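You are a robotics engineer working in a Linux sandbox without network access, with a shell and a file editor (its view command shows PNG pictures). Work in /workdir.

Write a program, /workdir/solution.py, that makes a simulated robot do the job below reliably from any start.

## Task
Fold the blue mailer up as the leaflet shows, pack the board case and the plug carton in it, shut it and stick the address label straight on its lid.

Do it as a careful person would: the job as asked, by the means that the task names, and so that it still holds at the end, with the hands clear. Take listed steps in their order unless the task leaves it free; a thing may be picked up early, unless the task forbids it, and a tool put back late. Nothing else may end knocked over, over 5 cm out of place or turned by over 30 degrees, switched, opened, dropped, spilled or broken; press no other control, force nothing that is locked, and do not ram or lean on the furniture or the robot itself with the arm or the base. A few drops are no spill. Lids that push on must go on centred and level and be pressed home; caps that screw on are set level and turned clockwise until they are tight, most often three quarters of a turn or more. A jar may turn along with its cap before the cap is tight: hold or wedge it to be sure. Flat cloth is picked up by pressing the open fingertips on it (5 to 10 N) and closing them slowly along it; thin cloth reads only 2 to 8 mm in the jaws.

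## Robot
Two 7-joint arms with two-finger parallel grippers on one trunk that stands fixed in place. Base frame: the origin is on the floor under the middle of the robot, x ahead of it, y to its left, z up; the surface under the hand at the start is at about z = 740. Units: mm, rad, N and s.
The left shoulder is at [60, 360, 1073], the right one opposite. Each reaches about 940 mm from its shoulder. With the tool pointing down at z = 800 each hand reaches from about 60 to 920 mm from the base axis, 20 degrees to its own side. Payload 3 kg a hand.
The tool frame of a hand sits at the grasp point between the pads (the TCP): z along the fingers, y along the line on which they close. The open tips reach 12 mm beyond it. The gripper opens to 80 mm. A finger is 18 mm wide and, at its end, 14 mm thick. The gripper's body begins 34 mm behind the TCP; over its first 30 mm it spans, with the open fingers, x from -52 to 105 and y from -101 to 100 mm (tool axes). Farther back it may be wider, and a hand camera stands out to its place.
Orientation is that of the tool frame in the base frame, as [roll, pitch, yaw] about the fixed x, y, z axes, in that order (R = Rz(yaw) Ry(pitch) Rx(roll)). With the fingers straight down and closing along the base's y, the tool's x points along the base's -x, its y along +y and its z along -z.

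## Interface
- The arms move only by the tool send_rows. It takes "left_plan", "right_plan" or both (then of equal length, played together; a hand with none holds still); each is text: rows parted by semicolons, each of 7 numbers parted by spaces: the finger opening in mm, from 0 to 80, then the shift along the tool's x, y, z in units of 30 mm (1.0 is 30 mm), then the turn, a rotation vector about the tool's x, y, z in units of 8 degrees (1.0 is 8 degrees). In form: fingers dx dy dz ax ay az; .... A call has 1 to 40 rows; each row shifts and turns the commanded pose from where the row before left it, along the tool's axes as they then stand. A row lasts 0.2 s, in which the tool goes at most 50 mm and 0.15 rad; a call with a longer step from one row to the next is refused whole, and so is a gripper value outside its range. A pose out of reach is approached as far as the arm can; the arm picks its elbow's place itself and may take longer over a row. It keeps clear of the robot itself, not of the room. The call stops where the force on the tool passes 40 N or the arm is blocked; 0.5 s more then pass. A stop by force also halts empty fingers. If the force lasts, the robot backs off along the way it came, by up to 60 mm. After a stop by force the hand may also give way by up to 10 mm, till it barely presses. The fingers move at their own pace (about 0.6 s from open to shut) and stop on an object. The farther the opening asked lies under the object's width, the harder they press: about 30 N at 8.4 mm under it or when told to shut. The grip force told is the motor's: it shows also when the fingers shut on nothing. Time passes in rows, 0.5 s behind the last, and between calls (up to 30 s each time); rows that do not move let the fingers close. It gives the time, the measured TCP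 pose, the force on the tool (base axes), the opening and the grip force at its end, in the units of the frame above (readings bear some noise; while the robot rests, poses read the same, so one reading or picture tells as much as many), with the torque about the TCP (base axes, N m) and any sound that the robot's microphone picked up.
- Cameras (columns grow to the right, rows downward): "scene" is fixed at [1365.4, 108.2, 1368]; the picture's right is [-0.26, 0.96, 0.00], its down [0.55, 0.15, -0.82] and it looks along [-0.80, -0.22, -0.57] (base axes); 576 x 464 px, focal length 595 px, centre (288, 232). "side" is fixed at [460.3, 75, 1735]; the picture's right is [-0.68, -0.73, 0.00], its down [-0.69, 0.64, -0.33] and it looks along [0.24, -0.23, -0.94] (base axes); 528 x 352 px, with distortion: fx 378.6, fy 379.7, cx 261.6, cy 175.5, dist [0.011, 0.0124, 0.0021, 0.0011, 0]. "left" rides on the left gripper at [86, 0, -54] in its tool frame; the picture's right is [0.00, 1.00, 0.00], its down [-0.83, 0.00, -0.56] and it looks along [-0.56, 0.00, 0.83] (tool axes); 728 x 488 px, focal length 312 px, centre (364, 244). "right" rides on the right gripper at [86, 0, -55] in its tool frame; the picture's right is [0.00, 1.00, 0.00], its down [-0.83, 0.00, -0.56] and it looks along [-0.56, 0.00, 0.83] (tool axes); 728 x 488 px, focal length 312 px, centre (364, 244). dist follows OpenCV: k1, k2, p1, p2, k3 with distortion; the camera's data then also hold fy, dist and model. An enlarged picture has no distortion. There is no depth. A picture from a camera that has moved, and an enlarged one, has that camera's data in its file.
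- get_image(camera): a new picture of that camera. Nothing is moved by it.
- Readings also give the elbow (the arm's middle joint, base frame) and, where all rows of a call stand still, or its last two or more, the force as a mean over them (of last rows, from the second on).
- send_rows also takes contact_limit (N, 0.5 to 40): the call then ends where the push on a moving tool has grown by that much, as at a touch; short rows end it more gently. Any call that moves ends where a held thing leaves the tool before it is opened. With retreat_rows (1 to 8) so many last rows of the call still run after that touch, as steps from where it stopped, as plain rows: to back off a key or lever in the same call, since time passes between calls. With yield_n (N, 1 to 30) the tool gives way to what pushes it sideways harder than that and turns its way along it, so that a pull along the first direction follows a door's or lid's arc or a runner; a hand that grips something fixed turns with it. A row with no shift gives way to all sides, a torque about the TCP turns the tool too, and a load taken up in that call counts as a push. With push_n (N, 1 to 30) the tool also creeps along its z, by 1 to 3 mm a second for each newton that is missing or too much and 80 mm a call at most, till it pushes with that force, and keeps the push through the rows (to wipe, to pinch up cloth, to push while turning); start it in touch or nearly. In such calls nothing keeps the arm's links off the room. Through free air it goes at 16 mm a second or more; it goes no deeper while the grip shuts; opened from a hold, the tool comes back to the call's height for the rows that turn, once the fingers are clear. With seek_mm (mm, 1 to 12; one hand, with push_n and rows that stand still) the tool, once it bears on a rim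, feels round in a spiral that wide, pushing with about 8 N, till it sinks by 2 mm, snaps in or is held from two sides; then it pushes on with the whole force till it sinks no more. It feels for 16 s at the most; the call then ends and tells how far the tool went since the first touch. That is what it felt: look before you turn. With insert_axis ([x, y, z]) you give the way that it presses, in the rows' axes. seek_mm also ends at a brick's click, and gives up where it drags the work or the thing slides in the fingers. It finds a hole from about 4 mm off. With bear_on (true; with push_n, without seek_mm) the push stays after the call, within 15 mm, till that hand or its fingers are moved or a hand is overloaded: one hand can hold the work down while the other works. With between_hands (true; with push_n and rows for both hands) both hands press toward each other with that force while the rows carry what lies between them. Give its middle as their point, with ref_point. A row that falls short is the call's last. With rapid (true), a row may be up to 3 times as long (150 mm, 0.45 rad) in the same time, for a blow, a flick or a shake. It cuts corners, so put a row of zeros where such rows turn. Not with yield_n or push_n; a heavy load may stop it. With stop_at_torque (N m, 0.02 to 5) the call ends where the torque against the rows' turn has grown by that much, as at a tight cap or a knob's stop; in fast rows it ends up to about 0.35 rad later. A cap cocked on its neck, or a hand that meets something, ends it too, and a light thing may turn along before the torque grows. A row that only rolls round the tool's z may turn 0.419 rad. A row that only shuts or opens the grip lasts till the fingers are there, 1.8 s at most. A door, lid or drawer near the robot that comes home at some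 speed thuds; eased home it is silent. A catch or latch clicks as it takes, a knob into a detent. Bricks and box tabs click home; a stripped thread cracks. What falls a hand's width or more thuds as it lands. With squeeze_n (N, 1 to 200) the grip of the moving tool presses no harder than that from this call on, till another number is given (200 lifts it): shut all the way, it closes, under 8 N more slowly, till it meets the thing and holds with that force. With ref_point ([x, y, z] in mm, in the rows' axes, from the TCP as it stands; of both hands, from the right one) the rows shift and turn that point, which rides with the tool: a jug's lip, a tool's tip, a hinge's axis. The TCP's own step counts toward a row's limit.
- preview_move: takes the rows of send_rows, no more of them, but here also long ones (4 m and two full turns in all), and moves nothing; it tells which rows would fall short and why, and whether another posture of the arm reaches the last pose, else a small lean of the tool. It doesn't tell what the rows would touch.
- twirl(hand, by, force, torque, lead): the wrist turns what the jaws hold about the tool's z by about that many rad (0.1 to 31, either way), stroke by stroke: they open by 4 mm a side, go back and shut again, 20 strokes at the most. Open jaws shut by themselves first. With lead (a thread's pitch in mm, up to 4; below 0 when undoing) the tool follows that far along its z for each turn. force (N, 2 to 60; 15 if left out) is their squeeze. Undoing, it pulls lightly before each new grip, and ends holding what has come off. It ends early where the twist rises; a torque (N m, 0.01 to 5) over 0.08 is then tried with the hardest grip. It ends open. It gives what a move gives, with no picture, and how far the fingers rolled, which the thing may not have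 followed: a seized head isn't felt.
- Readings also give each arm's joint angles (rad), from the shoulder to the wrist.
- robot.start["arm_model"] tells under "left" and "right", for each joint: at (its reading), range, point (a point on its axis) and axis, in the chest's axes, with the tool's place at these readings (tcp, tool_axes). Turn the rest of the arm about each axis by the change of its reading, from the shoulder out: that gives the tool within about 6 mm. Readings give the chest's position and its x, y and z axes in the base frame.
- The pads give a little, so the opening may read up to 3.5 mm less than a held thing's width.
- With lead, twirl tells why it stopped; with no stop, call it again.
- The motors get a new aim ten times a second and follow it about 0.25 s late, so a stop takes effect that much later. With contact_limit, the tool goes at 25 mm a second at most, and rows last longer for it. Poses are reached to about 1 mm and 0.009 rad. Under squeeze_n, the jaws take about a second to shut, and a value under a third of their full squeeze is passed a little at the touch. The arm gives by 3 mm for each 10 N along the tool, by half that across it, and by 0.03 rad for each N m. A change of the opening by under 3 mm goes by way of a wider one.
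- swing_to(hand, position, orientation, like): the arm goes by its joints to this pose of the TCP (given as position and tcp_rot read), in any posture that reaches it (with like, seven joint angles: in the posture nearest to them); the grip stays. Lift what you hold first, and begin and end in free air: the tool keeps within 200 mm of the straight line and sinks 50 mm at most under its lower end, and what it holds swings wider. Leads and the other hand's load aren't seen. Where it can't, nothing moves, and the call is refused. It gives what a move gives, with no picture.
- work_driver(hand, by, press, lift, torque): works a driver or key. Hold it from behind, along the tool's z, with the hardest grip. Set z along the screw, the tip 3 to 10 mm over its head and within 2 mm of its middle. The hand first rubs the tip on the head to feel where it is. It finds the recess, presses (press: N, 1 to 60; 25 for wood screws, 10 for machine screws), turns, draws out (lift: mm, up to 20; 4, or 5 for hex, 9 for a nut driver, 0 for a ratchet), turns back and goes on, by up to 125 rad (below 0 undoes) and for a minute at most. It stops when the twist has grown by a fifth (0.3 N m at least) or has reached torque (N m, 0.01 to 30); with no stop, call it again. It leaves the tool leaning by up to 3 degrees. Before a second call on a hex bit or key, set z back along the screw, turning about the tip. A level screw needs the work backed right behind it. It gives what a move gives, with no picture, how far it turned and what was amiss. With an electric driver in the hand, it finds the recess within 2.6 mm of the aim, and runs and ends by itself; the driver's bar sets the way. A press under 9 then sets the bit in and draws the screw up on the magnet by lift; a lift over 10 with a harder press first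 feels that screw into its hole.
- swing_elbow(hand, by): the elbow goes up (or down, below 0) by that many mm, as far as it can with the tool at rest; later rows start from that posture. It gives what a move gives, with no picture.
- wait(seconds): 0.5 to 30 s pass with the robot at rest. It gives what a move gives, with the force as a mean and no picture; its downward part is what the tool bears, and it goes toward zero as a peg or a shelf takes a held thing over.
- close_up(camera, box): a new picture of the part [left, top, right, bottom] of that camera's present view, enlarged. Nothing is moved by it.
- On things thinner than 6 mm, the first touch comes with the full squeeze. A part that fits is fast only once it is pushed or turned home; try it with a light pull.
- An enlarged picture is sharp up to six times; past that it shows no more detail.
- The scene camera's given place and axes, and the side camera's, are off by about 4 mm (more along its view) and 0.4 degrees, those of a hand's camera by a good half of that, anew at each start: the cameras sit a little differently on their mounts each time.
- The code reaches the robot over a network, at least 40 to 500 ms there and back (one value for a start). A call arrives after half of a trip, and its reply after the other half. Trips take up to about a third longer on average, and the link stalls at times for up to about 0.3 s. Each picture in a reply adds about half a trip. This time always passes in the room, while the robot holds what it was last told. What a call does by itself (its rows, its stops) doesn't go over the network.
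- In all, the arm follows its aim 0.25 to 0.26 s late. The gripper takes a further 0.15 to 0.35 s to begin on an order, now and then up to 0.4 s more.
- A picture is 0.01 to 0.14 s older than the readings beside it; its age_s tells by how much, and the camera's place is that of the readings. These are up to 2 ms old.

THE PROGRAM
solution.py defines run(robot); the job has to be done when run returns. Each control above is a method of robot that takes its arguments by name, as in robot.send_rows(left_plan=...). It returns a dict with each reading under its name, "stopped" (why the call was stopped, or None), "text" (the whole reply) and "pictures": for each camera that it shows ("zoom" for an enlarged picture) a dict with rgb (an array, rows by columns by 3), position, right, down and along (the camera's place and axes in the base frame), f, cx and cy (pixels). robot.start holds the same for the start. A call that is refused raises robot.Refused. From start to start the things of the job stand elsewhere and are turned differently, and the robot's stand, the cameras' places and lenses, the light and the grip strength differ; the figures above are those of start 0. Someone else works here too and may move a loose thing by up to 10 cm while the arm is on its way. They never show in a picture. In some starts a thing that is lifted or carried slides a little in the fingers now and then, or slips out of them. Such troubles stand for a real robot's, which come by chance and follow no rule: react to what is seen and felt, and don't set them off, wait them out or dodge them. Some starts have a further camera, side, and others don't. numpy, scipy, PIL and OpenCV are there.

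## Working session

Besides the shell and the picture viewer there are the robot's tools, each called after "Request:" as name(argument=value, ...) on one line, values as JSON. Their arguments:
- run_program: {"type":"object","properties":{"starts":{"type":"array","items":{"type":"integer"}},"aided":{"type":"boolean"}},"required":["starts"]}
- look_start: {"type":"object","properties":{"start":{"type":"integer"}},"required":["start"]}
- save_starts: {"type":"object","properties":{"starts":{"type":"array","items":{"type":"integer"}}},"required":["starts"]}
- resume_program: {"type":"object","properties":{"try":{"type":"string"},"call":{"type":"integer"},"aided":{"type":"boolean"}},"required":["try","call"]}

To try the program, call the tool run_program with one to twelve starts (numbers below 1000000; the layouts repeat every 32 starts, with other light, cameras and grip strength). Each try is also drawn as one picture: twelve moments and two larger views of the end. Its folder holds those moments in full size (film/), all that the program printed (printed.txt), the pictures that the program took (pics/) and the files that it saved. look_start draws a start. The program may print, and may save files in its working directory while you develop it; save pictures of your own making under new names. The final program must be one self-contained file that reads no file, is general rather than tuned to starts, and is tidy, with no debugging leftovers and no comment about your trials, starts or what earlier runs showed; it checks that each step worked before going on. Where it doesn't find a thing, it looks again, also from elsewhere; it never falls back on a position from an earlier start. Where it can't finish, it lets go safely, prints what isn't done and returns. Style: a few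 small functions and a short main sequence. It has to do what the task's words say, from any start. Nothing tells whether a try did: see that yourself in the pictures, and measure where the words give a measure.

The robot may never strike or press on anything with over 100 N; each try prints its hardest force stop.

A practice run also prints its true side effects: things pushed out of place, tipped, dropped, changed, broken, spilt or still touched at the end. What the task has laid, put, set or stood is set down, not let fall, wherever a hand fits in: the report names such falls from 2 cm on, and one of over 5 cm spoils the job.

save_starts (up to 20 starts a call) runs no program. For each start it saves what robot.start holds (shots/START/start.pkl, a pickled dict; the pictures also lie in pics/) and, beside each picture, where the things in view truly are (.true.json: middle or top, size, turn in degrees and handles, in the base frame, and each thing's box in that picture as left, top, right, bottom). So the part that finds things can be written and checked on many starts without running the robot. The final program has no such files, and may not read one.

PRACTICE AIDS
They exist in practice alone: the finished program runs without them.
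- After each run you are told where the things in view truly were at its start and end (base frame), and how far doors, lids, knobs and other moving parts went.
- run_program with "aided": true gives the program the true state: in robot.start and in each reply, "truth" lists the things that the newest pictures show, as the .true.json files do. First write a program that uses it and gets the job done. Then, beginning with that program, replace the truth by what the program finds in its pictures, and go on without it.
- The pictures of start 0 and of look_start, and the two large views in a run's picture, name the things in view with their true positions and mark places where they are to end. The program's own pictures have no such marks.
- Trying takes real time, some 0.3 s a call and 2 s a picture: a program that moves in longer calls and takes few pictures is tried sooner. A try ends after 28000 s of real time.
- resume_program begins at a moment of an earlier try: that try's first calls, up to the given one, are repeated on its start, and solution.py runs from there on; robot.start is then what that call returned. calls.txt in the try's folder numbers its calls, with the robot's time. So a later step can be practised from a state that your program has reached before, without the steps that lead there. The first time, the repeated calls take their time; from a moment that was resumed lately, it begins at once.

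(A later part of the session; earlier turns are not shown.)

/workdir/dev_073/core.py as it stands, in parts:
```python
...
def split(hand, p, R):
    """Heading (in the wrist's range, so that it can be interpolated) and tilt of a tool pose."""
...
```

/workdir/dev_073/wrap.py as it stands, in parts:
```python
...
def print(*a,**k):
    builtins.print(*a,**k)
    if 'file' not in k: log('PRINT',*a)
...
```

```bash
cd /workdir && cat dev/emu.py dev/c9.py dev/dbg.py dev/wrap.py; cat runs/073_start382/printed.txt; ls runs/ | tail -14
```

```text
"""Kinematic stand-in for the robot: follows rows exactly, notes reach, joint margins and clearances."""
import sys,collections; sys.path.insert(0,'/workdir/dev')
from clear import *
from scipy.spatial.distance import cdist
RANGE=np.array([[-2.86,2.86],[-1.73,1.73],[-2.86,2.86],[0.105,3.04],[-2.86,2.86],[-0.576,3.124],[-3.648,2.077]])
CH=vec(0,0,1073.2)
def rod(v): return cv2.Rodrigues(v)[0]
def rv(R): return Rotation.from_matrix(R).as_rotvec()
class Arm:
    def __init__(s,m,q):
        s.ax,s.pt,s.at,s.tcp,s.Rt=np.array(m['axis'],float),np.array(m['point'],float),np.array(m['at'],float),vec(*m['tcp']),np.array(m['tool_axes'],float).T
        s.ax/=np.linalg.norm(s.ax,axis=1,keepdims=True); s.Rt=Rotation.from_matrix(s.Rt).as_matrix()
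        s.q=np.array(q,float); s.fk(); s.cp,s.cR,s.g=s.p.copy(),s.R.copy(),80.
    def fk(s):
        R=np.eye(3); t=np.zeros(3); P=[];A=[]
        for a,p,d in zip(s.ax,s.pt,s.q-s.at):
            P.append(R@p+t+CH); A.append(R@a); Q=rod(a*d); t=t+R@(p-Q@p); R=R@Q
        s.P,s.A,s.R,s.p=np.array(P),np.array(A),R@s.Rt,R@s.tcp+t+CH
    def aside(s):
        c=np.cross(s.P[4]-s.P[0],UP); return (s.P[3]-s.P[0])@c/np.linalg.norm(c)
    def err(s):
        E=s.cR@s.R.T; return np.r_[(s.cp-s.p)/300,cv2.Rodrigues(E)[0].ravel()]
    def jac(s): return np.vstack([np.cross(s.A,s.p-s.P).T/300,s.A.T])
    def solve(s,n=12):
        for _ in range(n):
            e=s.err()
            if np.linalg.norm(e)<1e-3: break
            J=s.jac(); dq=J.T@np.linalg.solve(J@J.T+4e-4*np.eye(6),e)
            hit=(s.q+dq<RANGE[:,0])|(s.q+dq>RANGE[:,1])
            if hit.any(): J=J*~hit; dq=J.T@np.linalg.solve(J@J.T+4e-4*np.eye(6),e)
            s.q=np.clip(s.q+dq/max(1,abs(dq).max()/.3),*RANGE.T); s.fk()
        return np.linalg.norm(s.err())*300
    def swing(s):
        for _ in range(60):
            n=np.linalg.svd(s.jac())[2][-1]; dz=sum(n[i]*np.cross(s.A[i],s.P[3]-s.P[i])[2] for i in range(3))
            if abs(dz)<25: break
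            q=s.q.copy(); z=s.P[3,2]; s.q=s.q+.05*n*np.sign(dz); s.fk(); s.solve()
            if s.margin().min()<.05 or s.P[3,2]<z: s.q=q; s.fk(); break
    def margin(s): return np.minimum(s.q-RANGE[:,0],RANGE[:,1]-s.q)
    def caps(s):
        z=s.R[:,2]; tip=s.p+TIP*z; c=tip-222*z; W,E,a=s.P[4],s.P[3],s.A[5]*-np.sign(s.pt[0,1]); f=(E-W)/np.linalg.norm(E-W); x,y=s.R[:,0],s.R[:,1]
        f5=s.A[4]*np.sign(s.A[4]@f)
        return [('wrist',W-5*a,W+80*a,54),('l6',c+20*z,c-40*z,48),('fore',W+90*a,W+70*a+180*f5,38),('fore2',W+200*f5,E,58),('elbow',E-60*s.A[3],E+60*s.A[3],60),('base',s.P[1]-330*UP,s.P[1]-100*UP,75),('shoulder',s.P[1]-68*s.A[1],s.P[1]+68*s.A[1],62),('upper',s.P[1],E,60),('l7',c+60*z,c+35*z,44),
                ('palm',tip-66*z-82*y,tip-66*z+82*y,20),('palm',tip-92*z-82*y,tip-92*z+82*y,20),('cam',tip-76*z-36*x,tip-76*z+90*x,18),
                ('fing',tip-9*z+(7+s.g/2)*y,tip-46*z+(10+s.g/2)*y,9),('fing',tip-9*z-(7+s.g/2)*y,tip-46*z-(10+s.g/2)*y,9)]
    def balls(s):
        C=s.caps(); k=np.linspace(0,1,7)[:,None]
        return [c[0] for c in C for _ in k],np.vstack([a+k*(b-a) for _,a,b,_ in C]),np.repeat([c[3] for c in C],7)
def between(A,B):
    n,P,r=A; m,Q,t=B; D=cdist(P,Q)-r[:,None]-t; i,j=np.unravel_index(D.argmin(),D.shape); return D[i,j],n[i],m[j]
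def boxd(P,c,size,yaw):
    q=np.abs((P-c)@rot('z',yaw))-np.array(size)/2
class Emu:
    class Refused(Exception): pass
    def __init__(s,n):
        d,s.T=load(n); s.arm={h:Arm(d['arm_model'][h],d[h+'_joint angles']) for h in HANDS}; s.t=0; s.calls=0
        s.notes=collections.defaultdict(dict); s.start={**d,**s.reply()}; s.card=None; s.times=collections.Counter()
        lab=s.T['address label']
        s.T.setdefault('label feeder',dict(centre=vec(*lab['centre'][:2],777)+rot('z',lab['yaw'])@vec(0,41,0),size=[120,118,75],yaw=lab['yaw']))
    def reply(s):
        r=dict(time=s.t,stopped=None,text='',heard=None)
        for h,a in s.arm.items():
            r.update({h+'_position':a.p,h+'_tcp_rot':Rotation.from_matrix(a.R).as_euler('xyz'),h+'_wrist_force':np.zeros(3),h+'_grip_width':a.g,h+'_elbow':a.P[3],h+'_joint angles':a.q.copy()})
        return r
    def where(s):
        f=sys._getframe(2); tags=[]
        while f and f.f_code.co_name!='run':
            if f.f_code.co_name not in('move','play','go','<lambda>','<listcomp>','<dictcomp>','send_rows','bear','press','raise_elbow','check','wait','<module>'): tags.append(f.f_code.co_name)
            f=f.f_back
        return '<'.join(tags[:2])
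    def note(s,w,key,v,info=''):
        if v<s.notes[w].get(key,(1e9,))[0]: s.notes[w][key]=(v,info)
    def check(s,w,moving):
        B={h:a.balls() for h,a in s.arm.items()}; d,i,j=between(B['left'],B['right']); s.note(w,'arms',d,f'{i}/{j}#{s.calls}')
        for h in moving:
            n,P,r=B[h]; a=s.arm[h]; m=a.margin(); s.note(w,'joint',m.min()*100,f'{h[0]}q{m.argmin()+1}#{s.calls}')
            def put(key,D): s.note(w,key,(D-r).min(),f'{h[0]}.{n[(D-r).argmin()]}#{s.calls}')
            for k in('label feeder','address label','board case','plug carton'):
                if t:=s.T.get(k): put(k.split()[1],boxd(P,vec(*t['centre']),t['size'],t['yaw']))
            put('table',P[:,2]-740+np.array([x in('fing','base') for x in n])*99)
            if L:=s.T.get('leaflet'):
                q=(P-vec(*L['centre'][:2],740))@rot('z',L['yaw']+180); wd,ht=L['size'][1:]; ln=np.hypot(wd,ht); u=q-vec(0,wd/2,0)
                put('wall',q[:,1]+118)
                along,off=u@vec(0,-wd,ht)/ln,u@vec(0,ht,wd)/ln
                put('leaflet',np.sqrt(np.maximum(abs(q[:,0])-210,0)**2+np.maximum(along-ln,0)**2+np.maximum(off,0)**2))
            if s.card is not None and (C:=s.card()) is not None:
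                D=cdist(P,C).min(1); put('card',D+np.array([x in('fing','palm','cam') for x in n])*999); put('cardh',D+np.array([x not in('palm','cam') for x in n])*999)
    def send_rows(s,**k):
        plans={h:np.array([[float(x) for x in r.split()] for r in k[h+'_plan'].split(';')]) for h in HANDS if h+'_plan' in k}; w=s.where(); s.calls+=1
        n=len(next(iter(plans.values())))
        for i in range(n):
            moving=[]
            for h,rows in plans.items():
                a,r=s.arm[h],rows[i]; a.g=r[0]
                assert np.linalg.norm(r[1:4])*30<=50.01 and np.linalg.norm(r[4:])*8<=8.6,(w,r)
                if abs(r[1:]).max()>1e-4:
                    a.cp=a.cp+a.cR@r[1:4]*30; a.cR=a.cR@rod(np.radians(r[4:]*8)); q=a.q.copy(); s.note(w,'reach',-a.solve(),f'{h[0]}#{s.calls}'); moving.append(h)
                    s.note(w,'jump',-abs(a.q-q).max()*100,f'{h[0]}q{abs(a.q-q).argmax()+1}#{s.calls}')
            if moving: s.check(w,moving)
        s.t+=.2*n+.85; s.times[w.split('<')[0]]+=.2*n+.85; return s.reply()
    def wait(s,seconds): s.t+=seconds; s.times['wait']+=seconds; return s.reply()
    def swing_elbow(s,hand,by):
        s.arm[hand].swing(); s.calls+=1; s.t+=1.5; s.times['elbow']+=1.5; s.check(s.where(),[hand]); return s.reply()

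LIMIT=dict(wall=45,arms=40,joint=12,reach=-2,jump=-45,feeder=12,label=10,case=8,carton=8,leaflet=12,table=5,card=15,cardh=6)
def report(e,all=False,skip=()):
    out=[]
    for w,n in e.notes.items():
        bad=[f'{k}={v:.0f}({i})' for k,(v,i) in n.items() if (v<LIMIT[k] or (all and k in('arms','joint'))) and (w.split('<')[0],k) not in skip]
        if bad: out.append(w+': '+' '.join(bad))
    return out
def load_code(*files):
    G={}
    for f in files: exec(compile(open(f'/workdir/dev/{f}.py').read(),f,'exec'),G)
    G['Arms'].bear=lambda *a,**k:True; G['nudge']=lambda *a,**k:True
    return G
from emu import *
import model
from scipy.spatial import cKDTree
G=load_code('core','eyes','job','steps'); Frame=G['Frame']
NAMES={'F':'front','B':'back','L':'lid','T':'flap'}
for n,s in(('l',1),('r',-1)): NAMES.update({'ef'+n:('front ear',s),'eb'+n:('back ear',s),'w'+n:('wing',s),'O'+n:('side',s),'T'+n:('rim',s),'I'+n:('lining',s)})
EDGE={14:((314,131),45.5),21:((410,120),0),27:((276,305),45)}
def sim(n,upto=99,all=False):
    e=Emu(n); T=e.T; cache={}
    def fr(k): return Frame((*T[k]['centre'][:2],740),T[k]['yaw']%360-180)
    class Fake(G['Eyes']):
        def look(s): e.t+=2; return []
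        def find_blank(s,v): f=fr('blue mailer'); s.shape={**dict.fromkeys(G['PANELS'],0.),'x':f.o[0],'y':f.o[1],'yaw':np.float64(f.yaw)}; return True
        def find_mailer(s,v,ex):
            s.shape.update(ex)
            if ex.get('lid')==58: s.n=getattr(s,'n',0)+1; s.shape.update(lid=[0,50,72][s.n],flap=[0,62,98][s.n])
            return True
        def find(s,v,name,near,within,ground=None):
            if ground==G['BLUE']: return Frame(near,s.shape['yaw'])
            return fr(name) if name in T else None
    def table_edge(v,label):
        if n in EDGE: return Frame((*EDGE[n][0],740),EDGE[n][1])
        F=fr('leaflet'); return Frame(F.out((F.into(label.o)[0],553,0)),F.yaw)
    G['table_edge']=table_edge
    if n in EDGE: E=table_edge(0,0); T['leaflet']=dict(centre=E.out((285,-553,133)),yaw=E.yaw+180,size=[420,192,266])
    a=G['Arms'](e); eyes=Fake(e); held=set()
    held={}
    def width(h):
        if a.aim[h][2]: held.pop(h,0); return a.aim[h][2]
        f=sys._getframe(2)
        if f.f_code.co_name in('pinch_front','pinch_side'): held[h]=3.5 if f.f_code.co_name[-1]=='t' else 10
        return 45 if f.f_code.co_name=='take' or sys._getframe(1).f_code.co_name=='take' else held.get(h,0)
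    a.width=width; g0=a.grips; a.grips=lambda h,t:t>30 or abs(width(h)-t)<2
    def card():
        if not eyes.shape or e.where().startswith(('raise_back','swing_lid','crease_flap','tuck_flap','press_lid','raise_front','lift_edge')): return None
        key=tuple(eyes.shape[v] for v in NAMES.values())
        if key not in cache: cache[key]=np.vstack(list(model.box(**dict(zip(NAMES,key))).values()))[::5]
        if e.where().startswith('slide'):
            h=min(HANDS,key=lambda h:a.aim[h][0][2]); m=e.arm[h]
            if 'grip' not in cache: b=eyes.box(); cache['grip']=(b.out(cache[key])-m.p)@m.R
            return cache['grip']@m.R.T+m.p
        cache.pop('grip',0); return eyes.box().out(cache[key])
    e.card=card; orig={k:G[k] for k in('drag','take','lock_side','peel_label')}
    def draw(arms,hand,spot,end,*r):
        k=min(('board case','plug carton'),key=lambda k:np.linalg.norm(fr(k).o-spot) if k in T else 1e9); t=T.pop(k); orig['drag'](arms,hand,spot,end,*r); T[k]={**t,'centre':[*end[:2],748]}
    def take(arms,hand,item):
        T.pop(min(('board case','plug carton'),key=lambda k:np.linalg.norm(fr(k).o-item.o) if k in T else 1e9)); e.used.append(hand[0]); orig['take'](arms,hand,item)
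    def lock(arms,hand): orig['lock_side'](arms,hand); arms.clicks=2
    def peel(arms,hand): T.pop('address label'); orig['peel_label'](arms,hand)
    G.update(drag=draw,take=take,lock_side=lock,peel_label=peel); e.used=[]; out=[]
    try:
        for name,step,*d in G['STEPS'][:upto]:
            e.notes.clear(); step(a,eyes,*d)
            out+=[f"  {step.__name__}{d[-1] if d else ''} "+r.replace('<'+step.__name__,'') for r in report(e,all,SKIP)]
    except G['Trouble'] as t: out.append(f'  TROUBLE {step.__name__} {t}')
    finally: G.update(orig)
    print(f'== {n} t{e.t:.0f} calls {e.calls}',e.used,*out,sep='\n' if out else ' ',flush=True); return e
SKIP={(w,'card') for w in('fold_ears','raise_side')}|{('lay_label','arms')}|{(w,'arms') for w in('fold_ears','straddle','lock_side')}|{(w,'cardh') for w in('fold_ears','raise_side','straddle','lock_side','fold_wing','put_in','hold_wall_down','tuck_flap','press_lid')}
if __name__=='__main__':
    for n in sys.argv[1:]: e=n.isdigit() and sim(int(n))
    if len(sys.argv)==2: print({k:round(v) for k,v in e.times.items()})

# ---------------------------------------------------------------- development only
import sys, time, pickle, json
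np.set_printoptions(precision=1,suppress=True,linewidth=200)
LOG=open('log.txt','w')
def log(*a): print(*a,file=LOG,flush=True)
SHORT={'front wall':'F','back wall':'B','lid':'L','tuck flap':'T','left lid wing':'wl','right lid wing':'wr','left back ear':'ebl','right back ear':'ebr','left front ear':'efl','right front ear':'efr','left outer wall':'Ol','right outer wall':'Or','left wall top':'Tl','right wall top':'Tr','left inner wall':'Il','right inner wall':'Ir'}
TRUE={}; QLOG=[]; MAXCALLS=[1500]
RANGE=np.array([[-2.86,2.86],[-1.73,1.73],[-2.86,2.86],[0.105,3.04],[-2.86,2.86],[-0.576,3.124],[-3.648,2.077]])
class Spy:
    def __init__(s,robot):
        s.robot=robot; s.start=robot.start; s.Refused=robot.Refused; s.n=0; s.arms=None; s.last={}; s.eat(robot.start)
    def eat(s,r):
        for t in r.get('truth') or []: TRUE[SHORT.get(t['name'].replace('blue mailer ',''),t['name'])]=t
    def truth(s,full=False):
        o=[]
        for n,t in sorted(TRUE.items()):
            if n in SHORT.values():
                v=f"{t['now']:.0f}".replace('-0','0')
                if (full and v!='0') or abs(float(v)-float(s.last.get(n,0)))>1: o.append(f'{n}={v}'); s.last[n]=v
            elif n in('blue mailer','board case','plug carton','address label'):
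                v=f"{[int(x) for x in t['centre']]}/{(t['yaw']+360)%360-180:.0f}/{t['tilt']}".replace(' ','')
                if v!=s.last.get(n): o.append(n.split()[1][0].upper()+v); s.last[n]=v
        return ' '.join(o)
    def __getattr__(s,name):
        def call(**k):
            f=sys._getframe(1); tags=[]
            while f and f.f_code.co_name!='run' and len(tags)<9:
                if f.f_code.co_name not in('move','play','go','<lambda>','<listcomp>','<dictcomp>'): tags.append(f.f_code.co_name)
                f=f.f_back
            assert s.n<MAXCALLS[0],'too many calls'
            r=getattr(s.robot,name)(**k); s.n+=1; s.eat(r); a=s.arms
            t=f"#{s.n} {'<'.join(tags[:2])} "
            if name=='send_rows' and a:
                a.now=r; t+=f"t{r['time']:.0f} "
                for h in HANDS:
                    if h+'_plan' in k: t+=f"{h[0].upper()}{a.tip(h)} g{a.width(h):.0f} f{a.force(h)} "
                    elif np.linalg.norm(a.force(h))>2.5: t+=f"f{h[0]}{np.round(a.force(h)).astype(int)} "
                for h in HANDS:
                    q=np.array(r[h+'_joint angles']); m=np.minimum(q-RANGE[:,0],RANGE[:,1]-q)
                    if h+'_plan' in k and (m.min()<.25 or abs(q[2])>.6 or q[1]<.1 or QLOG): t+=f"q{np.round(q,1)} "
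                extra=[l for l in r['text'].split('\n') if not l.startswith(('time','left_','right_','chest','left joints','right joints')) and l!=r['stopped']]
                t=' '.join(t.split()).replace('[ ','[')+' '+s.truth()+' '+(r['stopped'] or '')+' '+' | '.join(extra)[:200]
            elif name=='swing_elbow': h=k['hand']; t+=f"elbow {h} t{r['time']:.0f} {np.round(a.now[h+'_joint angles'],1)} -> {np.round(r[h+'_joint angles'],1)} {r['stopped'] or ''}"
            else: t+=name+' '+str(k.get('camera',''))+' '+s.truth()
            log(t); return r
        return call
def begin(robot):
    spy=Spy(robot); a=Arms(spy); spy.arms=a
    if 'blue mailer' not in TRUE: spy.get_image(camera='scene')
    if 'blue mailer' in TRUE: a.frame=true_frame()
    return a
def true_frame():
    t=TRUE['blue mailer']; return Frame((*t['centre'][:2],740),(t['yaw']+360)%360-180)
def ang(k): return TRUE[k]['now']
def snap(a,cam='scene',size=200,at=(0,0,40)):
    """enlarged picture around a point of the box frame"""
    if cam in HANDS: return a.robot.get_image(camera=cam)
    c=CAMS.get(cam) or a.robot.get_image(camera=cam)['pictures'][cam]; CAMS[cam]=c
    d=a.frame.out(at)-c['position']; z=d@c['along']; u=c['cx']+c['f']*(d@c['right'])/z; v=c['cy']+c['f']*(d@c['down'])/z; w=size*c['f']/z
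    H,W=c['rgb'].shape[:2]
    return a.robot.close_up(camera=cam,box=[int(max(0,u-w)),int(max(0,v-.8*w)),int(min(W,u+w)),int(min(H,v+.8*w))])
CAMS={}
def sync(a):
    a.robot.get_image(camera='side'); a.robot.get_image(camera='scene'); a.frame=true_frame().mirrored(a.frame.side); log(a.robot.truth(True))

def peek(a,hand,p,size=25):
    """zoom of a hand camera on a box-frame point"""
    c=a.robot.get_image(camera=hand)['pictures'][hand]
    d=a.frame.out(p)-c['position']; z=d@c['along']; u=c['cx']+c['f']*(d@c['right'])/z; v=c['cy']+c['f']*(d@c['down'])/z; w=size*c['f']/z
    return a.robot.close_up(camera=hand,box=[int(max(0,u-w)),int(max(0,v-.67*w)),int(min(728,u+w)),int(min(488,v+.67*w))])

import builtins, traceback
def print(*a,**k):
    builtins.print(*a,**k)
    if 'file' not in k: log('PRINT',*a)
def nm(k): return k if isinstance(k,str) else k[0].replace(' ear','E')+('+' if k[1]>0 else '-')
def instrument(spy):
    o0,o1,o2,o3,o4=Arms.__init__,Eyes.find_mailer,Eyes.find,Eyes.find_blank,fine_fit
    last={}
    def ff(*a,**k):
        r=o4(*a,**k); last.setdefault('q',[]).append(round(float(r[1]),2)); return r
    globals()['fine_fit']=ff
    def init(s,r): o0(s,r); spy.arms=s
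    def shape(s):
        t=TRUE.get('blue mailer'); h=s.shape; q=last.pop('q',0)
        if not h: return f'none q{q}'
        e=f" err({h['x']-t['centre'][0]:.0f},{h['y']-t['centre'][1]:.0f},{wrap(h['yaw']-t['yaw']-180):.1f})" if t else ''
        return f"({h['x']:.0f},{h['y']:.0f},{h['yaw']:.0f}){e} q{q} "+' '.join(f'{nm(k)}={v:.0f}' for k,v in h.items() if k not in('x','y','yaw') and v and k[0] not in('rim','lining'))+' || '+spy.truth(True)
    def fm(s,v,ex): t=time.process_time(); r=o1(s,v,ex); log(f'SEE mailer {r} cpu{time.process_time()-t:.0f}',shape(s)); return r
    def fb(s,v): t=time.process_time(); r=o3(s,v); log(f'SEE blank {r} cpu{time.process_time()-t:.0f}',shape(s)); return r
    def fi(s,v,name,near,within,ground=WOOD):
        t0=time.process_time(); ms=[match(w,name,near+PRINTS[name][0]*UP,within,ground) for w in v]; t=TRUE.get(name); f=max(ms,key=lambda m:m[0])[1]
        e=f" err({f.o[0]-t['centre'][0]:.0f},{f.o[1]-t['centre'][1]:.0f},{wrap(f.yaw-t['yaw'],180):.1f})" if t else ''
        log(f'SEE {name} cpu{time.process_time()-t0:.0f} ({f.o[0]:.0f},{f.o[1]:.0f},{f.yaw:.0f}){e}',[round(float(m[0]),2) for m in ms])
        om=globals()['match']; it=iter(ms); globals()['match']=lambda *a:next(it)
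        try: return o2(s,v,name,near,within,ground)
        finally: globals()['match']=om
    Arms.__init__,Eyes.find_mailer,Eyes.find,Eyes.find_blank=init,fm,fi,fb
    def wrapstep(i,f):
        def job(arms,eyes,*d):
            log(f'STEP {i} {f.__name__}{d} call {spy.n} t{arms.now["time"]:.0f}',f'table {eyes.table.o[:2]} {eyes.table.yaw:.0f}' if i==1 else '')
            fr=lambda f:f and (f.o,f.yaw,f.side)
            pickle.dump(dict(step=i,shape=eyes.shape,fixes=eyes.fixes,table=fr(eyes.table),label=fr(eyes.label),frame=fr(arms.frame),aim=arms.aim,off=arms.off),open(f'state{spy.n}.pkl','wb'))
            try: f(arms,eyes,*d)
            except (Trouble,spy.Refused): raise
            except Exception: log(traceback.format_exc()); raise
        return job
    globals()['STEPS']=tuple((n,wrapstep(i,f),*d) for i,(n,f,*d) in enumerate(STEPS))
real_run=run
def run(robot):
    spy=Spy(robot); instrument(spy); real_run(spy); snap_end(spy)
def snap_end(spy):
    spy.get_image(camera='scene'); log('END',spy.truth(True))
Trouble in rolling the first side wall: the tabs have not clicked home
Trouble in rolling the first side wall: the tabs have not clicked home
Trouble in rolling the first side wall: an arm is held up: stopped in row 7 (right hand): the force on the tool passed its limit at 42 N (the readings are from after the stop); the commanded pose is now the measured one
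Trouble in rolling the first side wall: an arm is held up: stopped in row 8 (right hand): the force on the tool passed its limit at 41 N (the readings are from after the stop); the commanded pose is now the measured one
Trouble in rolling the first side wall: the tabs have not clicked home
Not done: rolling the first side wall, turning the other ears in, rolling the other side wall, turning the box round, packing the board case, packing the plug carton, turning the wings in, shutting the lid, sticking the label on
073_start364
073_start367
073_start377
073_start382
074_start382
074_start385
074_start388
074_start389
074_start392
074_start394
074_start395
074_start396
074_start409
074_start411
```

View /workdir/runs/073_start382/film.png

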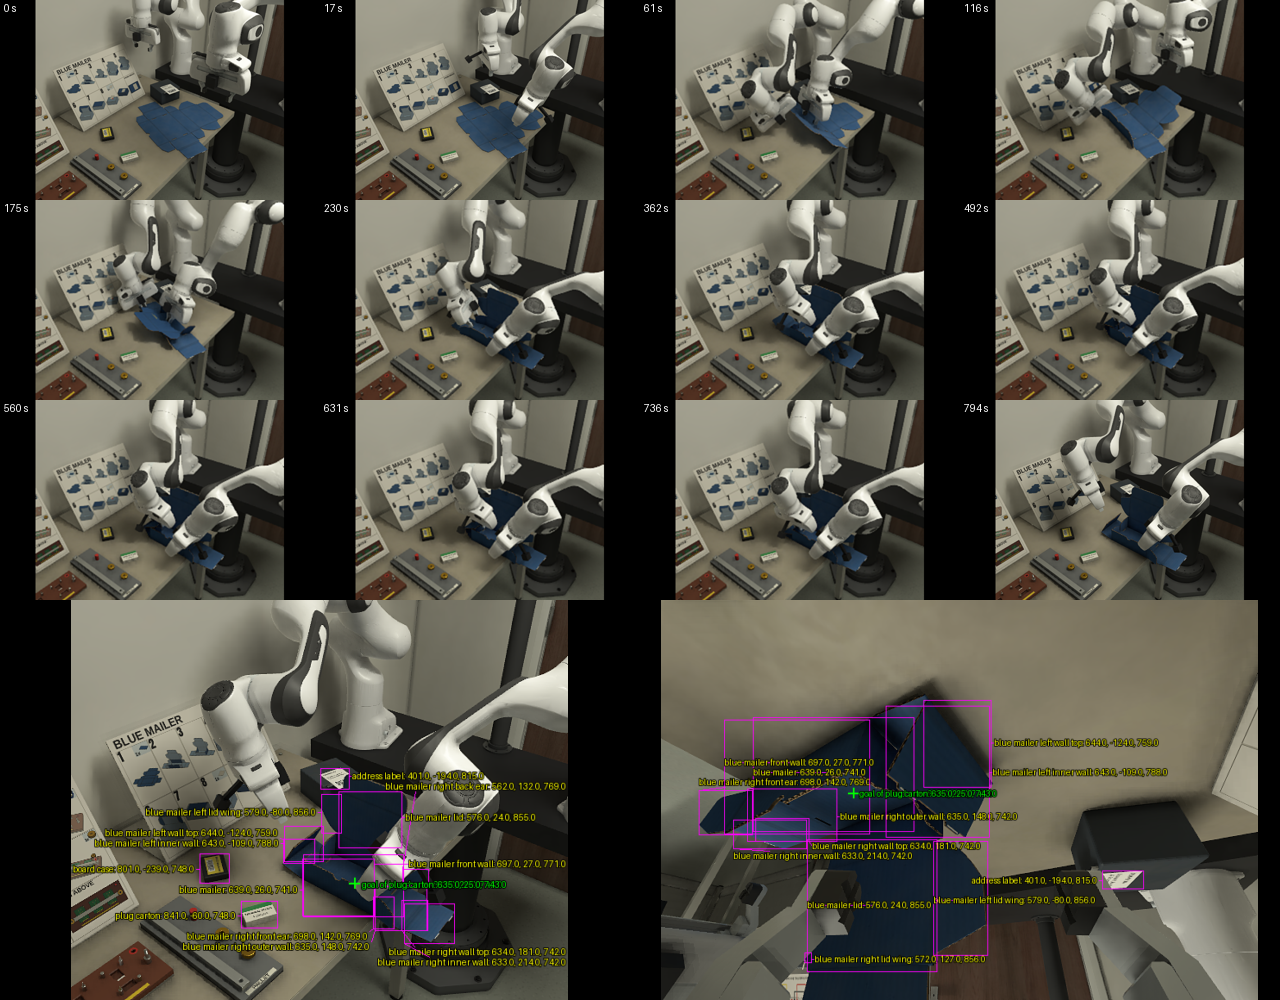

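```bash
cd /workdir && grep -n "raise_back\|hold_front\|STEP\|raise_side\|elbow" runs/074_start382/log.txt | cut -c1-230 | sed -n 1,70p
```

```text
1:STEP 0 survey() call 0 t0 
20:STEP 1 fold_front() call 15 t16 table [399.8 120.4] -0
61:STEP 2 fold_back() call 53 t117 
62:#54 limited<raise_back t122 L[-4.6 -264. 78.6] g0 f[-0.6 0.7 0.3] R[-196.9 27.7 17.5] g0 f[-0.3 0.3 0.8]   
66:#58 limited<raise_back t132 L[-2.9 -63.6 190. ] g0 f[1.9 -0.5 -1. ] fr[-1 -3 18] q[1.6 0.4 -1. 2.2 -1.5 -0.1 2. ] B=85 L=8  
67:#59 limited<raise_back t135 L[-4.2 -20.3 56.7] g0 f[0.8 0.1 1.4] fr[-2 -2 18] q[1.5 1. -1. 2.1 -0.7 -0.5 1.6] B=125 L=4 M[576,-63,742]/-110/0  
68:#60 raise_elbow<limited elbow left t137 [ 1.5  1.  -1.   2.1 -0.7 -0.5  1.6] -> [ 1.4  0.8 -0.6  2.2 -0.  -0.4  0.7] 
69:#61 limited<raise_back t140 L[-5.9 -7.2 39.4] g0 f[2.5 -1.4 12.3] fr[-2 -1 18] B=143 L=8 M[576,-63,741]/-110/0 ebl=-13 ebr=-13  
70:#62 limited<raise_back t142 L[-5.9 -5.5 36.9] g0 f[0.9 -0.5 13.1] fr[-2 -2 18] B=146 L=6 ebl=-22 ebr=-22  
71:#63 limited<raise_back t144 L[-6.2 -4.1 34.9] g0 f[1.8 -0.6 13.4] fr[-1 -2 17] B=149 ebl=-28 ebr=-28  
72:#64 limited<raise_back t145 L[-5.9 -3.2 33.2] g0 f[1.6 -3.8 17. ] fr[-2 -1 17] L=3 ebl=-35 ebr=-35  
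73:#65 limited<raise_back t147 L[-6.1 -1.9 31.2] g0 f[2.1 -6.7 16.8] fr[-3 -1 18] B=154 F=86 L=-2 ebl=-46 ebr=-46  
74:#66 limited<raise_back t148 L[-6.1 0.3 26. ] g0 f[0.5 -0.8 14.8] fr[-3 -1 19] B=158 F=68 ebl=-63 ebr=-63  
75:#67 raise_back<fold_back wait  B=160 L=-5 ebl=-71 ebr=-71
76:#68 limited<raise_back t179 L[-9.6 -199.7 260.3] g0 f[-0.9 0.9 0.2] fr[-2 -2 19] q[2.7 0.3 -1.9 2.3 0.4 0.9 0.2] B=98 F=70 M[576,-63,742]/-110/0 ebl=-40  
77:#69 raise_elbow<limited elbow left t180 [ 2.7  0.3 -1.9  2.3  0.4  0.9  0.2] -> [ 2.8  0.3 -2.   2.3  0.3  0.9  0.3] 
78:#70 limited<raise_back t182 R[-168.1 68.9 118.9] g0 f[0.2 1.4 -0.4] L=0  
83:STEP 3 turn_ears_in(1,) call 73 t182 
84:#74 limited<hold_front t189 L[-179.1 60. 170.9] g0 f[-0.2 -0.6 0. ] q[2.6 -1.1 -2. 1.6 -0.7 1.1 -1.2]   
85:#75 raise_elbow<limited elbow left t191 [ 2.6 -1.1 -2.   1.6 -0.7  1.1 -1.2] -> [ 2.8 -0.8 -2.3  1.6 -0.2  1.  -1.5] 
87:#77 raise_elbow<limited elbow left t194 [ 2.9 -1.3 -2.1  1.5 -0.7  0.8 -1.2] -> [ 2.9 -1.3 -2.1  1.5 -0.7  0.8 -1.2] 
100:#89 raise_elbow<limited elbow right t221 [-0.3  0.7  0.6  2.   0.5  0.4 -2. ] -> [ 0.1  0.7  0.2  2.   0.9  0.6 -2.2] 
118:STEP 4 roll_side(1,) call 105 t264 
120:#106 limited<raise_side t268 L[-64.8 58.3 45.1] g2 f[-0.2 0.1 0.8] q[2.6 -1.3 -2.1 1.7 -0.7 0.6 -1.1] Or=2 M[638,12,759]/-90/9 efl=92  
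121:#107 limited<raise_side t271 R[232.1 5.6 22.3] g0 f[-0.1 0.7 -0.4] M[638,13,758]/-90/9  
122:#108 limited<raise_side t274 R[217.9 5.8 23.2] g0 f[2.2 -0.6 0.2]   
123:#109 limited<raise_side t276 L[-60.3 57.7 36.8] g2 f[-6.3 0.2 5.7] R[209.7 4.8 23.5] g0 f[3.5 -1.6 0. ] q[2.7 -1.2 -2.2 1.7 -0.7 0.6 -1. ] Il=10 Ol=14 Tl=10 M[637,13,742]/-90/0  
124:#110 limited<raise_side t279 fl[-5 0 6] R[171.8 4.4 65.4] g0 f[2.6 0.3 1.3] Il=14 Ol=33 Tl=22 M[637,12,741]/-90/0  
125:#111 limited<raise_side t283 fl[-4 0 6] R[107.2 5.3 82.7] g0 f[0.5 -0.7 0.5] Il=4 Ol=83 Tl=14 ebl=88  
126:#112 limited<raise_side t286 fl[-3 2 6] R[99.1 3.6 76.4] g70 f[0.5 -0.7 2.5] Il=13 Ol=90 Tl=47 ebl=90  
127:#113 limited<raise_side t288 fl[-2 2 4] R[86.2 1.8 57.2] g70 f[0.5 -1.1 1. ] Il=10 Tl=84  
150:#135 raise_elbow<limited elbow left t332 [ 2.6 -1.1 -2.1  1.7 -0.7  0.7 -1. ] -> [ 2.8 -0.8 -2.5  1.8  0.   0.6 -1.4] 
152:#137 raise_elbow<limited elbow left t336 [ 2.6 -0.9 -2.2  1.6 -0.4  1.1 -1.7] -> [ 2.8 -0.7 -2.5  1.6 -0.1  1.  -1.9] 
157:STEP 5 turn_ears_in(-1,) call 140 t336 
169:#151 raise_elbow<limited elbow left t359 [ 2.5 -0.7 -2.3  2.4  0.3  0.4 -1.7] -> [ 2.8 -0.5 -2.5  2.4  0.6  0.5 -2. ] 
171:#153 raise_elbow<limited elbow left t364 [ 2.7 -0.6 -2.4  2.4  0.5  0.5 -1.9] -> [ 2.8 -0.6 -2.5  2.4  0.6  0.5 -1.9] 
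173:#155 raise_elbow<limited elbow left t369 [ 2.6 -0.7 -2.4  2.3  0.2  0.3 -1.6] -> [ 2.8 -0.6 -2.5  2.3  0.5  0.4 -1.8] 
175:#157 raise_elbow<limited elbow left t373 [ 2.7 -0.7 -2.4  2.2  0.4  0.3 -1.7] -> [ 2.8 -0.7 -2.5  2.2  0.5  0.4 -1.8] 
177:#159 raise_elbow<limited elbow left t376 [ 2.7 -0.7 -2.4  2.2  0.4  0.3 -1.9] -> [ 2.8 -0.7 -2.5  2.2  0.7  0.4 -2.1] 
179:#161 raise_elbow<limited elbow left t380 [ 2.8 -0.7 -2.5  2.1  0.3  0.5 -2.1] -> [ 2.8 -0.7 -2.5  2.1  0.3  0.5 -2.1] 
181:#163 raise_elbow<limited elbow left t383 [ 2.8 -0.8 -2.4  2.1  0.1  0.4 -2.2] -> [ 2.8 -0.7 -2.5  2.1  0.2  0.4 -2.2] 
183:#165 raise_elbow<limited elbow left t386 [ 2.8 -0.8 -2.4  2.1 -0.   0.4 -2.3] -> [ 2.8 -0.8 -2.4  2.1  0.1  0.4 -2.4] 
185:#167 raise_elbow<limited elbow left t390 [ 2.7 -0.9 -2.3  2.  -0.1  0.6 -2.4] -> [ 2.8 -0.9 -2.4  2.   0.   0.6 -2.6] 
187:#169 raise_elbow<limited elbow left t393 [ 2.8 -1.  -2.3  1.9 -0.1  0.7 -2.6] -> [ 2.8 -0.9 -2.4  1.9 -0.1  0.7 -2.6] 
189:#171 raise_elbow<limited elbow left t396 [ 2.8 -1.  -2.3  1.8 -0.2  0.9 -2.6] -> [ 2.8 -1.  -2.3  1.8 -0.2  0.9 -2.7] 
192:#174 raise_elbow<limited elbow left t408 [ 2.7 -1.1 -2.2  1.4 -0.7  1.4 -2.5] -> [ 2.8 -1.  -2.4  1.4 -0.5  1.3 -2.6] 
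194:#176 raise_elbow<limited elbow left t411 [ 2.8 -1.2 -2.2  1.4 -0.7  1.3 -2.5] -> [ 2.8 -1.2 -2.3  1.4 -0.7  1.3 -2.5] 
197:#179 raise_elbow<limited elbow left t422 [ 2.7 -1.2 -2.1  1.6 -0.8  1.3 -2.3] -> [ 2.9 -1.  -2.4  1.7 -0.6  1.1 -2.5] 
200:#182 raise_elbow<limited elbow left t433 [ 2.5 -0.7 -2.1  1.9 -0.6  1.  -1.8] -> [ 2.8 -0.5 -2.5  2.  -0.2  0.9 -2.1] 
205:STEP 6 roll_side(-1,) call 185 t433 
207:#186 limited<raise_side t436 R[-59.1 58.8 50. ] g3 f[-0.3 -0.3 -0.1] M[591,8,761]/-90/10 efr=94  
208:#187 limited<raise_side t439 L[232.8 6.1 22.5] g0 f[0.7 0.6 1. ] q[2.4 -0.9 -2.3 2.1 -0.4 0.6 -2.8] M[591,7,762]/-90/10  
209:#188 raise_elbow<limited elbow left t441 [ 2.4 -0.9 -2.3  2.1 -0.4  0.6 -2.8] -> [ 2.7 -0.7 -2.6  2.1  0.1  0.6 -3.2] 
210:#189 limited<raise_side t443 L[217.7 5.6 24.1] g0 f[6.7 -0.9 0.7] fr[-6 1 -1] q[2.7 -0.7 -2.5 2.1 0. 0.6 -3.1] M[592,3,761]/-90/9  
211:#190 limited<raise_side t446 L[203.9 4.9 24.5] g0 f[3.6 -0.9 0.5] R[-55.5 59.1 39.9] g3 f[-7.4 -0.4 3.4] q[2.6 -0.8 -2.5 2.1 -0.1 0.6 -3. ] Ir=13 Or=15 Tr=14 M[592,5,742]/-90/0  
212:#191 raise_elbow<limited elbow left t447 [ 2.6 -0.8 -2.5  2.1 -0.1  0.6 -3. ] -> [ 2.8 -0.7 -2.6  2.1  0.2  0.6 -3.2] 
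213:#192 limited<raise_side t450 L[165.9 4.8 59.4] g0 f[2.6 0.5 0.2] fr[-3 0 6] q[2.5 -0.8 -2.3 2.1 -0.1 0.6 -2.9] Or=26 Tr=39 M[591,7,741]/-90/0  
214:#193 raise_elbow<limited elbow left t452 [ 2.5 -0.8 -2.3  2.1 -0.1  0.6 -2.9] -> [ 2.8 -0.6 -2.6  2.1  0.3  0.6 -3.2] 
215:#194 limited<raise_side t456 L[104.8 4.7 84.3] g0 f[0.5 -0. 1.1] fr[-3 0 5] q[2.7 -0.7 -2.4 2.1 -0.1 0.6 -2.8] Or=68 Tr=47  
216:#195 raise_elbow<limited elbow left t457 [ 2.7 -0.7 -2.4  2.1 -0.1  0.6 -2.8] -> [ 2.8 -0.6 -2.4  2.1  0.   0.6 -2.9] 
217:#196 limited<raise_side t459 L[99.5 2.6 75.8] g70 f[0.1 0.2 2.2] fr[-4 0 5] q[2.8 -0.7 -2.4 1.9 -0.2 0.8 -2.7] Or=89 Tr=50  
218:#197 raise_elbow<limited elbow left t460 [ 2.8 -0.7 -2.4  1.9 -0.2  0.8 -2.7] -> [ 2.8 -0.7 -2.4  1.9 -0.2  0.8 -2.7] 
219:#198 limited<raise_side t463 L[86.7 2.4 57.6] g70 f[1.1 -1.4 1.6] fr[-3 0 4] q[2.8 -0.9 -2.3 1.8 -0.3 1. -2.6] Ir=11 Tr=82  
220:#199 raise_elbow<limited elbow left t464 [ 2.8 -0.9 -2.3  1.8 -0.3  1.  -2.6] -> [ 2.8 -0.9 -2.4  1.8 -0.3  1.  -2.6] 
222:#201 raise_elbow<limited elbow left t467 [ 2.8 -0.9 -2.4  1.7 -0.4  1.1 -2.5] -> [ 2.8 -0.9 -2.4  1.7 -0.4  1.1 -2.5] 
224:#203 raise_elbow<limited elbow left t470 [ 2.9 -1.  -2.3  1.7 -0.5  1.1 -2.4] -> [ 2.9 -1.  -2.3  1.7 -0.5  1.1 -2.4] 
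226:#205 raise_elbow<limited elbow left t474 [ 2.9 -1.  -2.3  1.6 -0.6  1.2 -2.4] -> [ 2.9 -1.  -2.3  1.6 -0.6  1.2 -2.4] 
228:#207 raise_elbow<limited elbow left t477 [ 2.8 -1.1 -2.2  1.6 -0.7  1.2 -2.4] -> [ 2.8 -1.  -2.3  1.6 -0.6  1.2 -2.4] 
230:#209 raise_elbow<limited elbow left t480 [ 2.9 -1.1 -2.2  1.6 -0.8  1.3 -2.3] -> [ 2.9 -1.1 -2.2  1.6 -0.8  1.3 -2.3] 
232:#211 raise_elbow<limited elbow left t483 [ 2.8 -1.1 -2.2  1.6 -0.8  1.3 -2.3] -> [ 2.8 -1.1 -2.2  1.6 -0.8  1.3 -2.3] 
```

```bash
cd /workdir && cat /tmp/st.py; python3 /tmp/st.py 074; head -c 1500 runs/073_start382/calls.txt; wc runs/073_start382/calls.txt; ls runs/073_start382 runs/073_start382/pics | head -60
```

```text
import glob,re,sys
import numpy as np
np.set_printoptions(precision=2,suppress=True,linewidth=200)
rows=[]
for f in sorted(sum((glob.glob(f'runs/{p}_*/log.txt') for p in sys.argv[1:]),[])):
    L=open(f).read().split('\n'); st={}; k=None; err=None
    for l in L:
        body=l.split('||')[-1]
        for a,b in re.findall(r'\b(F|B|ebl|efl|ebr|efr|Ol|Tl|Il|Or|Tr|Ir)=(-?\d+)',body): st[a]=int(b)
        if m:=re.match(r'SEE mailer True \S+ \((-?\d+),(-?\d+),(-?\d+)\) err\((-?\d+),(-?\d+),(\S+)\)',l): err=[float(x) for x in m.groups()]
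        if m:=re.search(r' M\[(-?\d+),(-?\d+),(\d+)\]',l): Mz=int(m[3])
        if l.startswith(('STEP 4','STEP 6')):
            s='l' if l[5]=='4' else 'r'; k=0; sg=1 if s=='l' else -1; y=np.radians(err[2])
            r=dict(side=sg,ex=sg*(err[3]*np.cos(y)+err[4]*np.sin(y)),O0=st.get('O'+s,0))
        if l.startswith('VARIANT'): r['v']=['bad','old','mid','low'].index(l.split()[1])
        if k is not None and re.match(r'#\d+ (limited<)?raise_side',l):
            k+=1; fo=[float(x) for x in re.findall(r' f\[([^\]]*)\]',l)[0].split()]; p=[[float(x) for x in q.split()] for q in re.findall(r' [LR]\[([^\]]*)\]',l)]
            if k==3: r.update(f3=fo[0],x3=p[0][0],z3=p[0][2],Mz=Mz,O3=st.get('O'+s,0))
            if k==4: w=max(p); r.update(x4=w[0],z4=w[2],O4=st.get('O'+s,0),T4=st.get('T'+s,0),I4=st.get('I'+s,0))
            if k==5: r.update(O5=st.get('O'+s,0),T5=st.get('T'+s,0))
            if k==6: r.update(O6=st.get('O'+s,0))
            if k==7: r.update(O7=st.get('O'+s,0),T7=st.get('T'+s,0),I7=st.get('I'+s,0))
            if k==8: r.update(T8=st.get('T'+s,0),I8=st.get('I'+s,0)); rows.append(r); k=None
K=list(rows[0]); A=np.array([[r[k] for k in K] for r in rows]); A=A[(A[:,K.index('O5')]+(100*A[:,K.index('v')] if 'v' in K else 0)).argsort()]
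print(len(A),*K); print(A.mean(0)); print(A.std(0)); print(np.array([np.corrcoef(a,A[:,K.index('O5')])[0,1] for a in A.T]))
for a in (A if len(A)<26 else np.r_[A[:9],A[-6:]]): print(' '.join(f'{x:.4g}' for x in a.round(1)))
20 side ex O0 v f3 x3 z3 Mz O3 x4 z4 O4 T4 I4 O5 T5 O6 O7 T7 I7 T8 I8
[  0.     0.85   0.5    2.3    4.49 217.66  23.16 758.3    1.05 206.61  23.5   12.6   14.8   13.35  28.5   33.35  71.1   88.2   49.95  12.25  82.9   11.1 ]
[ 1.    0.49  0.5   0.95  2.05  1.68  0.59  2.28  1.12  2.71  0.65  3.87  2.52  1.74  6.11  9.76 10.5   3.53  5.66  1.67  2.12  2.39]
[-0.26 -0.25  0.26 -0.    0.06 -0.59 -0.16  0.64 -0.09 -0.42 -0.35  0.8  -0.42 -0.43  1.   -0.94  0.94  0.6  -0.66 -0.02  0.28 -0.5 ]
1 1 0 0 -0.5 221.8 23.3 754 0 214.3 23.4 7 12 11 20 45 52 77 68 10 87 10
1 1 0 0 -0.1 222 22.9 753 0 213.7 24.2 7 12 11 22 40 53 80 63 10 86 10
1 1 0 1 2.2 217.9 23.2 758 0 209.7 23.5 14 10 10 33 22 83 90 47 13 84 10
1 -0 0 2 5.4 218.4 22.8 758 0 206.7 23.3 9 15 14 24 39 63 89 52 10 82 10
-1 1 1 2 3.2 216.4 23.3 759 1 206.6 23.1 15 13 12 33 25 83 90 46 13 83 11
-1 1 1 2 6.2 217.2 23.7 759 3 205.5 23.3 13 17 14 34 25 83 90 46 13 83 10
-1 -0.1 1 2 3 217.7 22 759 1 205.8 23.9 16 14 13 36 19 84 90 45 13 85 10
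1 1 0 2 3.5 216.5 23.8 760 0 205 24 15 13 12 38 15 84 90 45 12 83 10
1 -0 0 2 4.9 215.1 22.1 760 0 204.4 22.3 17 13 12 42 13 87 90 48 12 84 10
1 0.8 0 3 5.1 217.1 23.2 753 3 206.3 24.5 1 21 18 17 42 56 84 52 18 76 21
1 1 0 3 4.8 218.1 22.5 758 0 206.4 23 13 15 14 23 44 66 90 51 12 82 12
1 1 0 3 7.3 217.8 23.2 759 2 205.3 23.6 11 19 15 24 45 67 90 51 11 84 11
-1 1 1 3 5.1 218 23.8 758 1 205.6 23.1 12 17 15 26 39 65 88 50 12 83 12
1 0 0 3 5.7 217.5 22.9 759 0 205.4 23.7 12 18 15 26 41 67 89 49 12 82 10
-1 2 1 3 6.7 217.7 24.1 761 1 203.9 24.5 15 14 13 26 39 68 89 50 13 82 11
-1 1 1 3 6.6 217.2 23 760 1 205.7 23.2 13 15 14 27 37 68 89 48 12 82 12
-1 1 1 3 5.2 217.5 23.5 759 1 206.1 23.9 15 15 14 29 34 70 90 46 12 82 10
-1 1.2 1 3 5.2 215.9 24.3 760 3 205.2 23.5 15 14 13 29 36 69 89 47 13 82 11
-1 1 1 3 6.3 218.2 22.9 758 3 205.8 24.2 16 15 14 30 34 74 90 48 11 82 11
-1 0.9 1 3 4 215.2 22.8 761 1 204.7 21.9 16 14 13 31 33 80 90 47 13 84 10
1 0.2 s get_image
2 0.7 s get_image
3 1.2 s get_image
4 4.5 s send_rows
5 4.8 s get_image
6 5.3 s get_image
7 6.0 s get_image
8 10.4 s send_rows
9 10.7 s get_image
10 11.2 s get_image
11 11.8 s get_image
12 16.4 s send_rows
13 16.7 s get_image
14 17.2 s get_image
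15 17.7 s get_image
16 23.1 s send_rows
17 23.4 s get_image
18 23.9 s get_image
19 24.3 s get_image
20 26.5 s send_rows
21 28.5 s send_rows
22 29.6 s send_rows
23 31.8 s send_rows
24 33.1 s send_rows
25 34.7 s send_rows
26 36.9 s send_rows
27 38.4 s send_rows
28 41.8 s send_rows
29 44.6 s send_rows
30 46.7 s send_rows
31 48.2 s send_rows
32 49.5 s send_rows
33 55.0 s send_rows
34 57.6 s send_rows
35 61.3 s send_rows
36 65.3 s send_rows
37 67.3 s send_rows
38 68.8 s send_rows
39 70.2 s send_rows
40 74.9 s send_rows
41 77.7 s send_rows
42 79.9 s send_rows
43 81.4 s send_rows
44 82.8 s send_rows
45 88.4 s send_rows
46 89.5 s send_rows
47 110.3 s wait
48 113.4 s send_rows
49 116.4 s send_rows
50 116.7 s get_image
51 117.3 s get_image
52 117.8 s get_image
53 121.4 s send_rows
54 123.7 s send_rows
55 125.2 s send_rows
56 126.6 s send_rows
57 128.1 s send_rows
58 133.1 s send_rows
59 136.2 s send_rows
60 138.1 s swing_elbow
61 141.1 s send_rows
62 142.8 s send_rows
63 144.5 s send_rows
64 146.1 s send_rows
65 147.7 s send_rows
66 149.3 s send_rows
67 175.2 s wait
68 179.9 s send_rows
69 181.1 s swing_elbow
70 183.2 s send_rows
71 183.5 s get_image
72 184.0 s get_image
73 184.4 s get_image
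74 189.8 s send_rows
75 191.4 s swi 365 1460 7887 runs/073_start382/calls.txt
runs/073_start382:
calls.txt
film
film.png
pics
printed.txt
solution.py

runs/073_start382/pics:
000_left.json
000_left.png
000_right.json
000_right.png
000_scene.json
000_scene.png
000_side.json
000_side.png
001_scene.json
001_scene.png
002_left.json
002_left.png
003_right.json
003_right.png
005_scene.json
005_scene.png
006_left.json
006_left.png
007_right.json
007_right.png
010_scene.json
010_scene.png
011_left.json
011_left.png
012_right.json
012_right.png
015_scene.json
015_scene.png
016_left.json
016_left.png
017_right.json
017_right.png
020_scene.json
020_scene.png
021_left.json
021_left.png
022_right.json
022_right.png
065_scene.json
065_scene.png
066_left.json
066_left.png
067_right.json
067_right.png
091_scene.json
091_scene.png
092_left.json
092_left.png
093_right.json
093_right.png
106_scene.json
```

```bash
cd /workdir && cat > /tmp/q3.py <<'E'
import glob,re,collections
for f in sorted(glob.glob('runs/06*/log.txt')+glob.glob('runs/07*/log.txt')):
    step='?';c=collections.OrderedDict()
    for l in open(f):
        if l.startswith('STEP'): step=l.split()[1]
        for q in re.findall(r' q\[([^\]]*)\]',l) if l[0]=='#' else []:
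            q=[float(x) for x in q.split()]
            if abs(q[2])>1.4: c.setdefault(step,[]).append((l.split()[1].replace('limited<','').split('<')[0],q[:3]))
    n=int(re.search(r'start(\d+)',f)[1])
    if c: print(f[5:8],n,n%32,' '.join(f'{k}:{len(v)}' for k,v in c.items()),next(iter(c.values()))[0])
E
python3 /tmp/q3.py; ls runs/06*/log.txt runs/07*/log.txt | wc -l; grep -l swing_to runs/*/calls.txt | head
```

```text
063 62 30 2:1 ('raise_back', [-0.8, 0.6, 1.8])
068 126 30 2:25 ('raise_back', [-0.9, 0.6, 1.8])
069 190 30 2:1 ('raise_back', [-0.8, 0.6, 1.8])
070 222 30 2:1 3:7 4:4 5:16 6:25 7:2 8:1 9:1 10:19 11:7 12:27 ('raise_back', [-0.9, 0.6, 1.8])
074 382 30 2:1 3:5 4:4 5:16 6:23 ('raise_back', [2.7, 0.3, -1.9])
91
```

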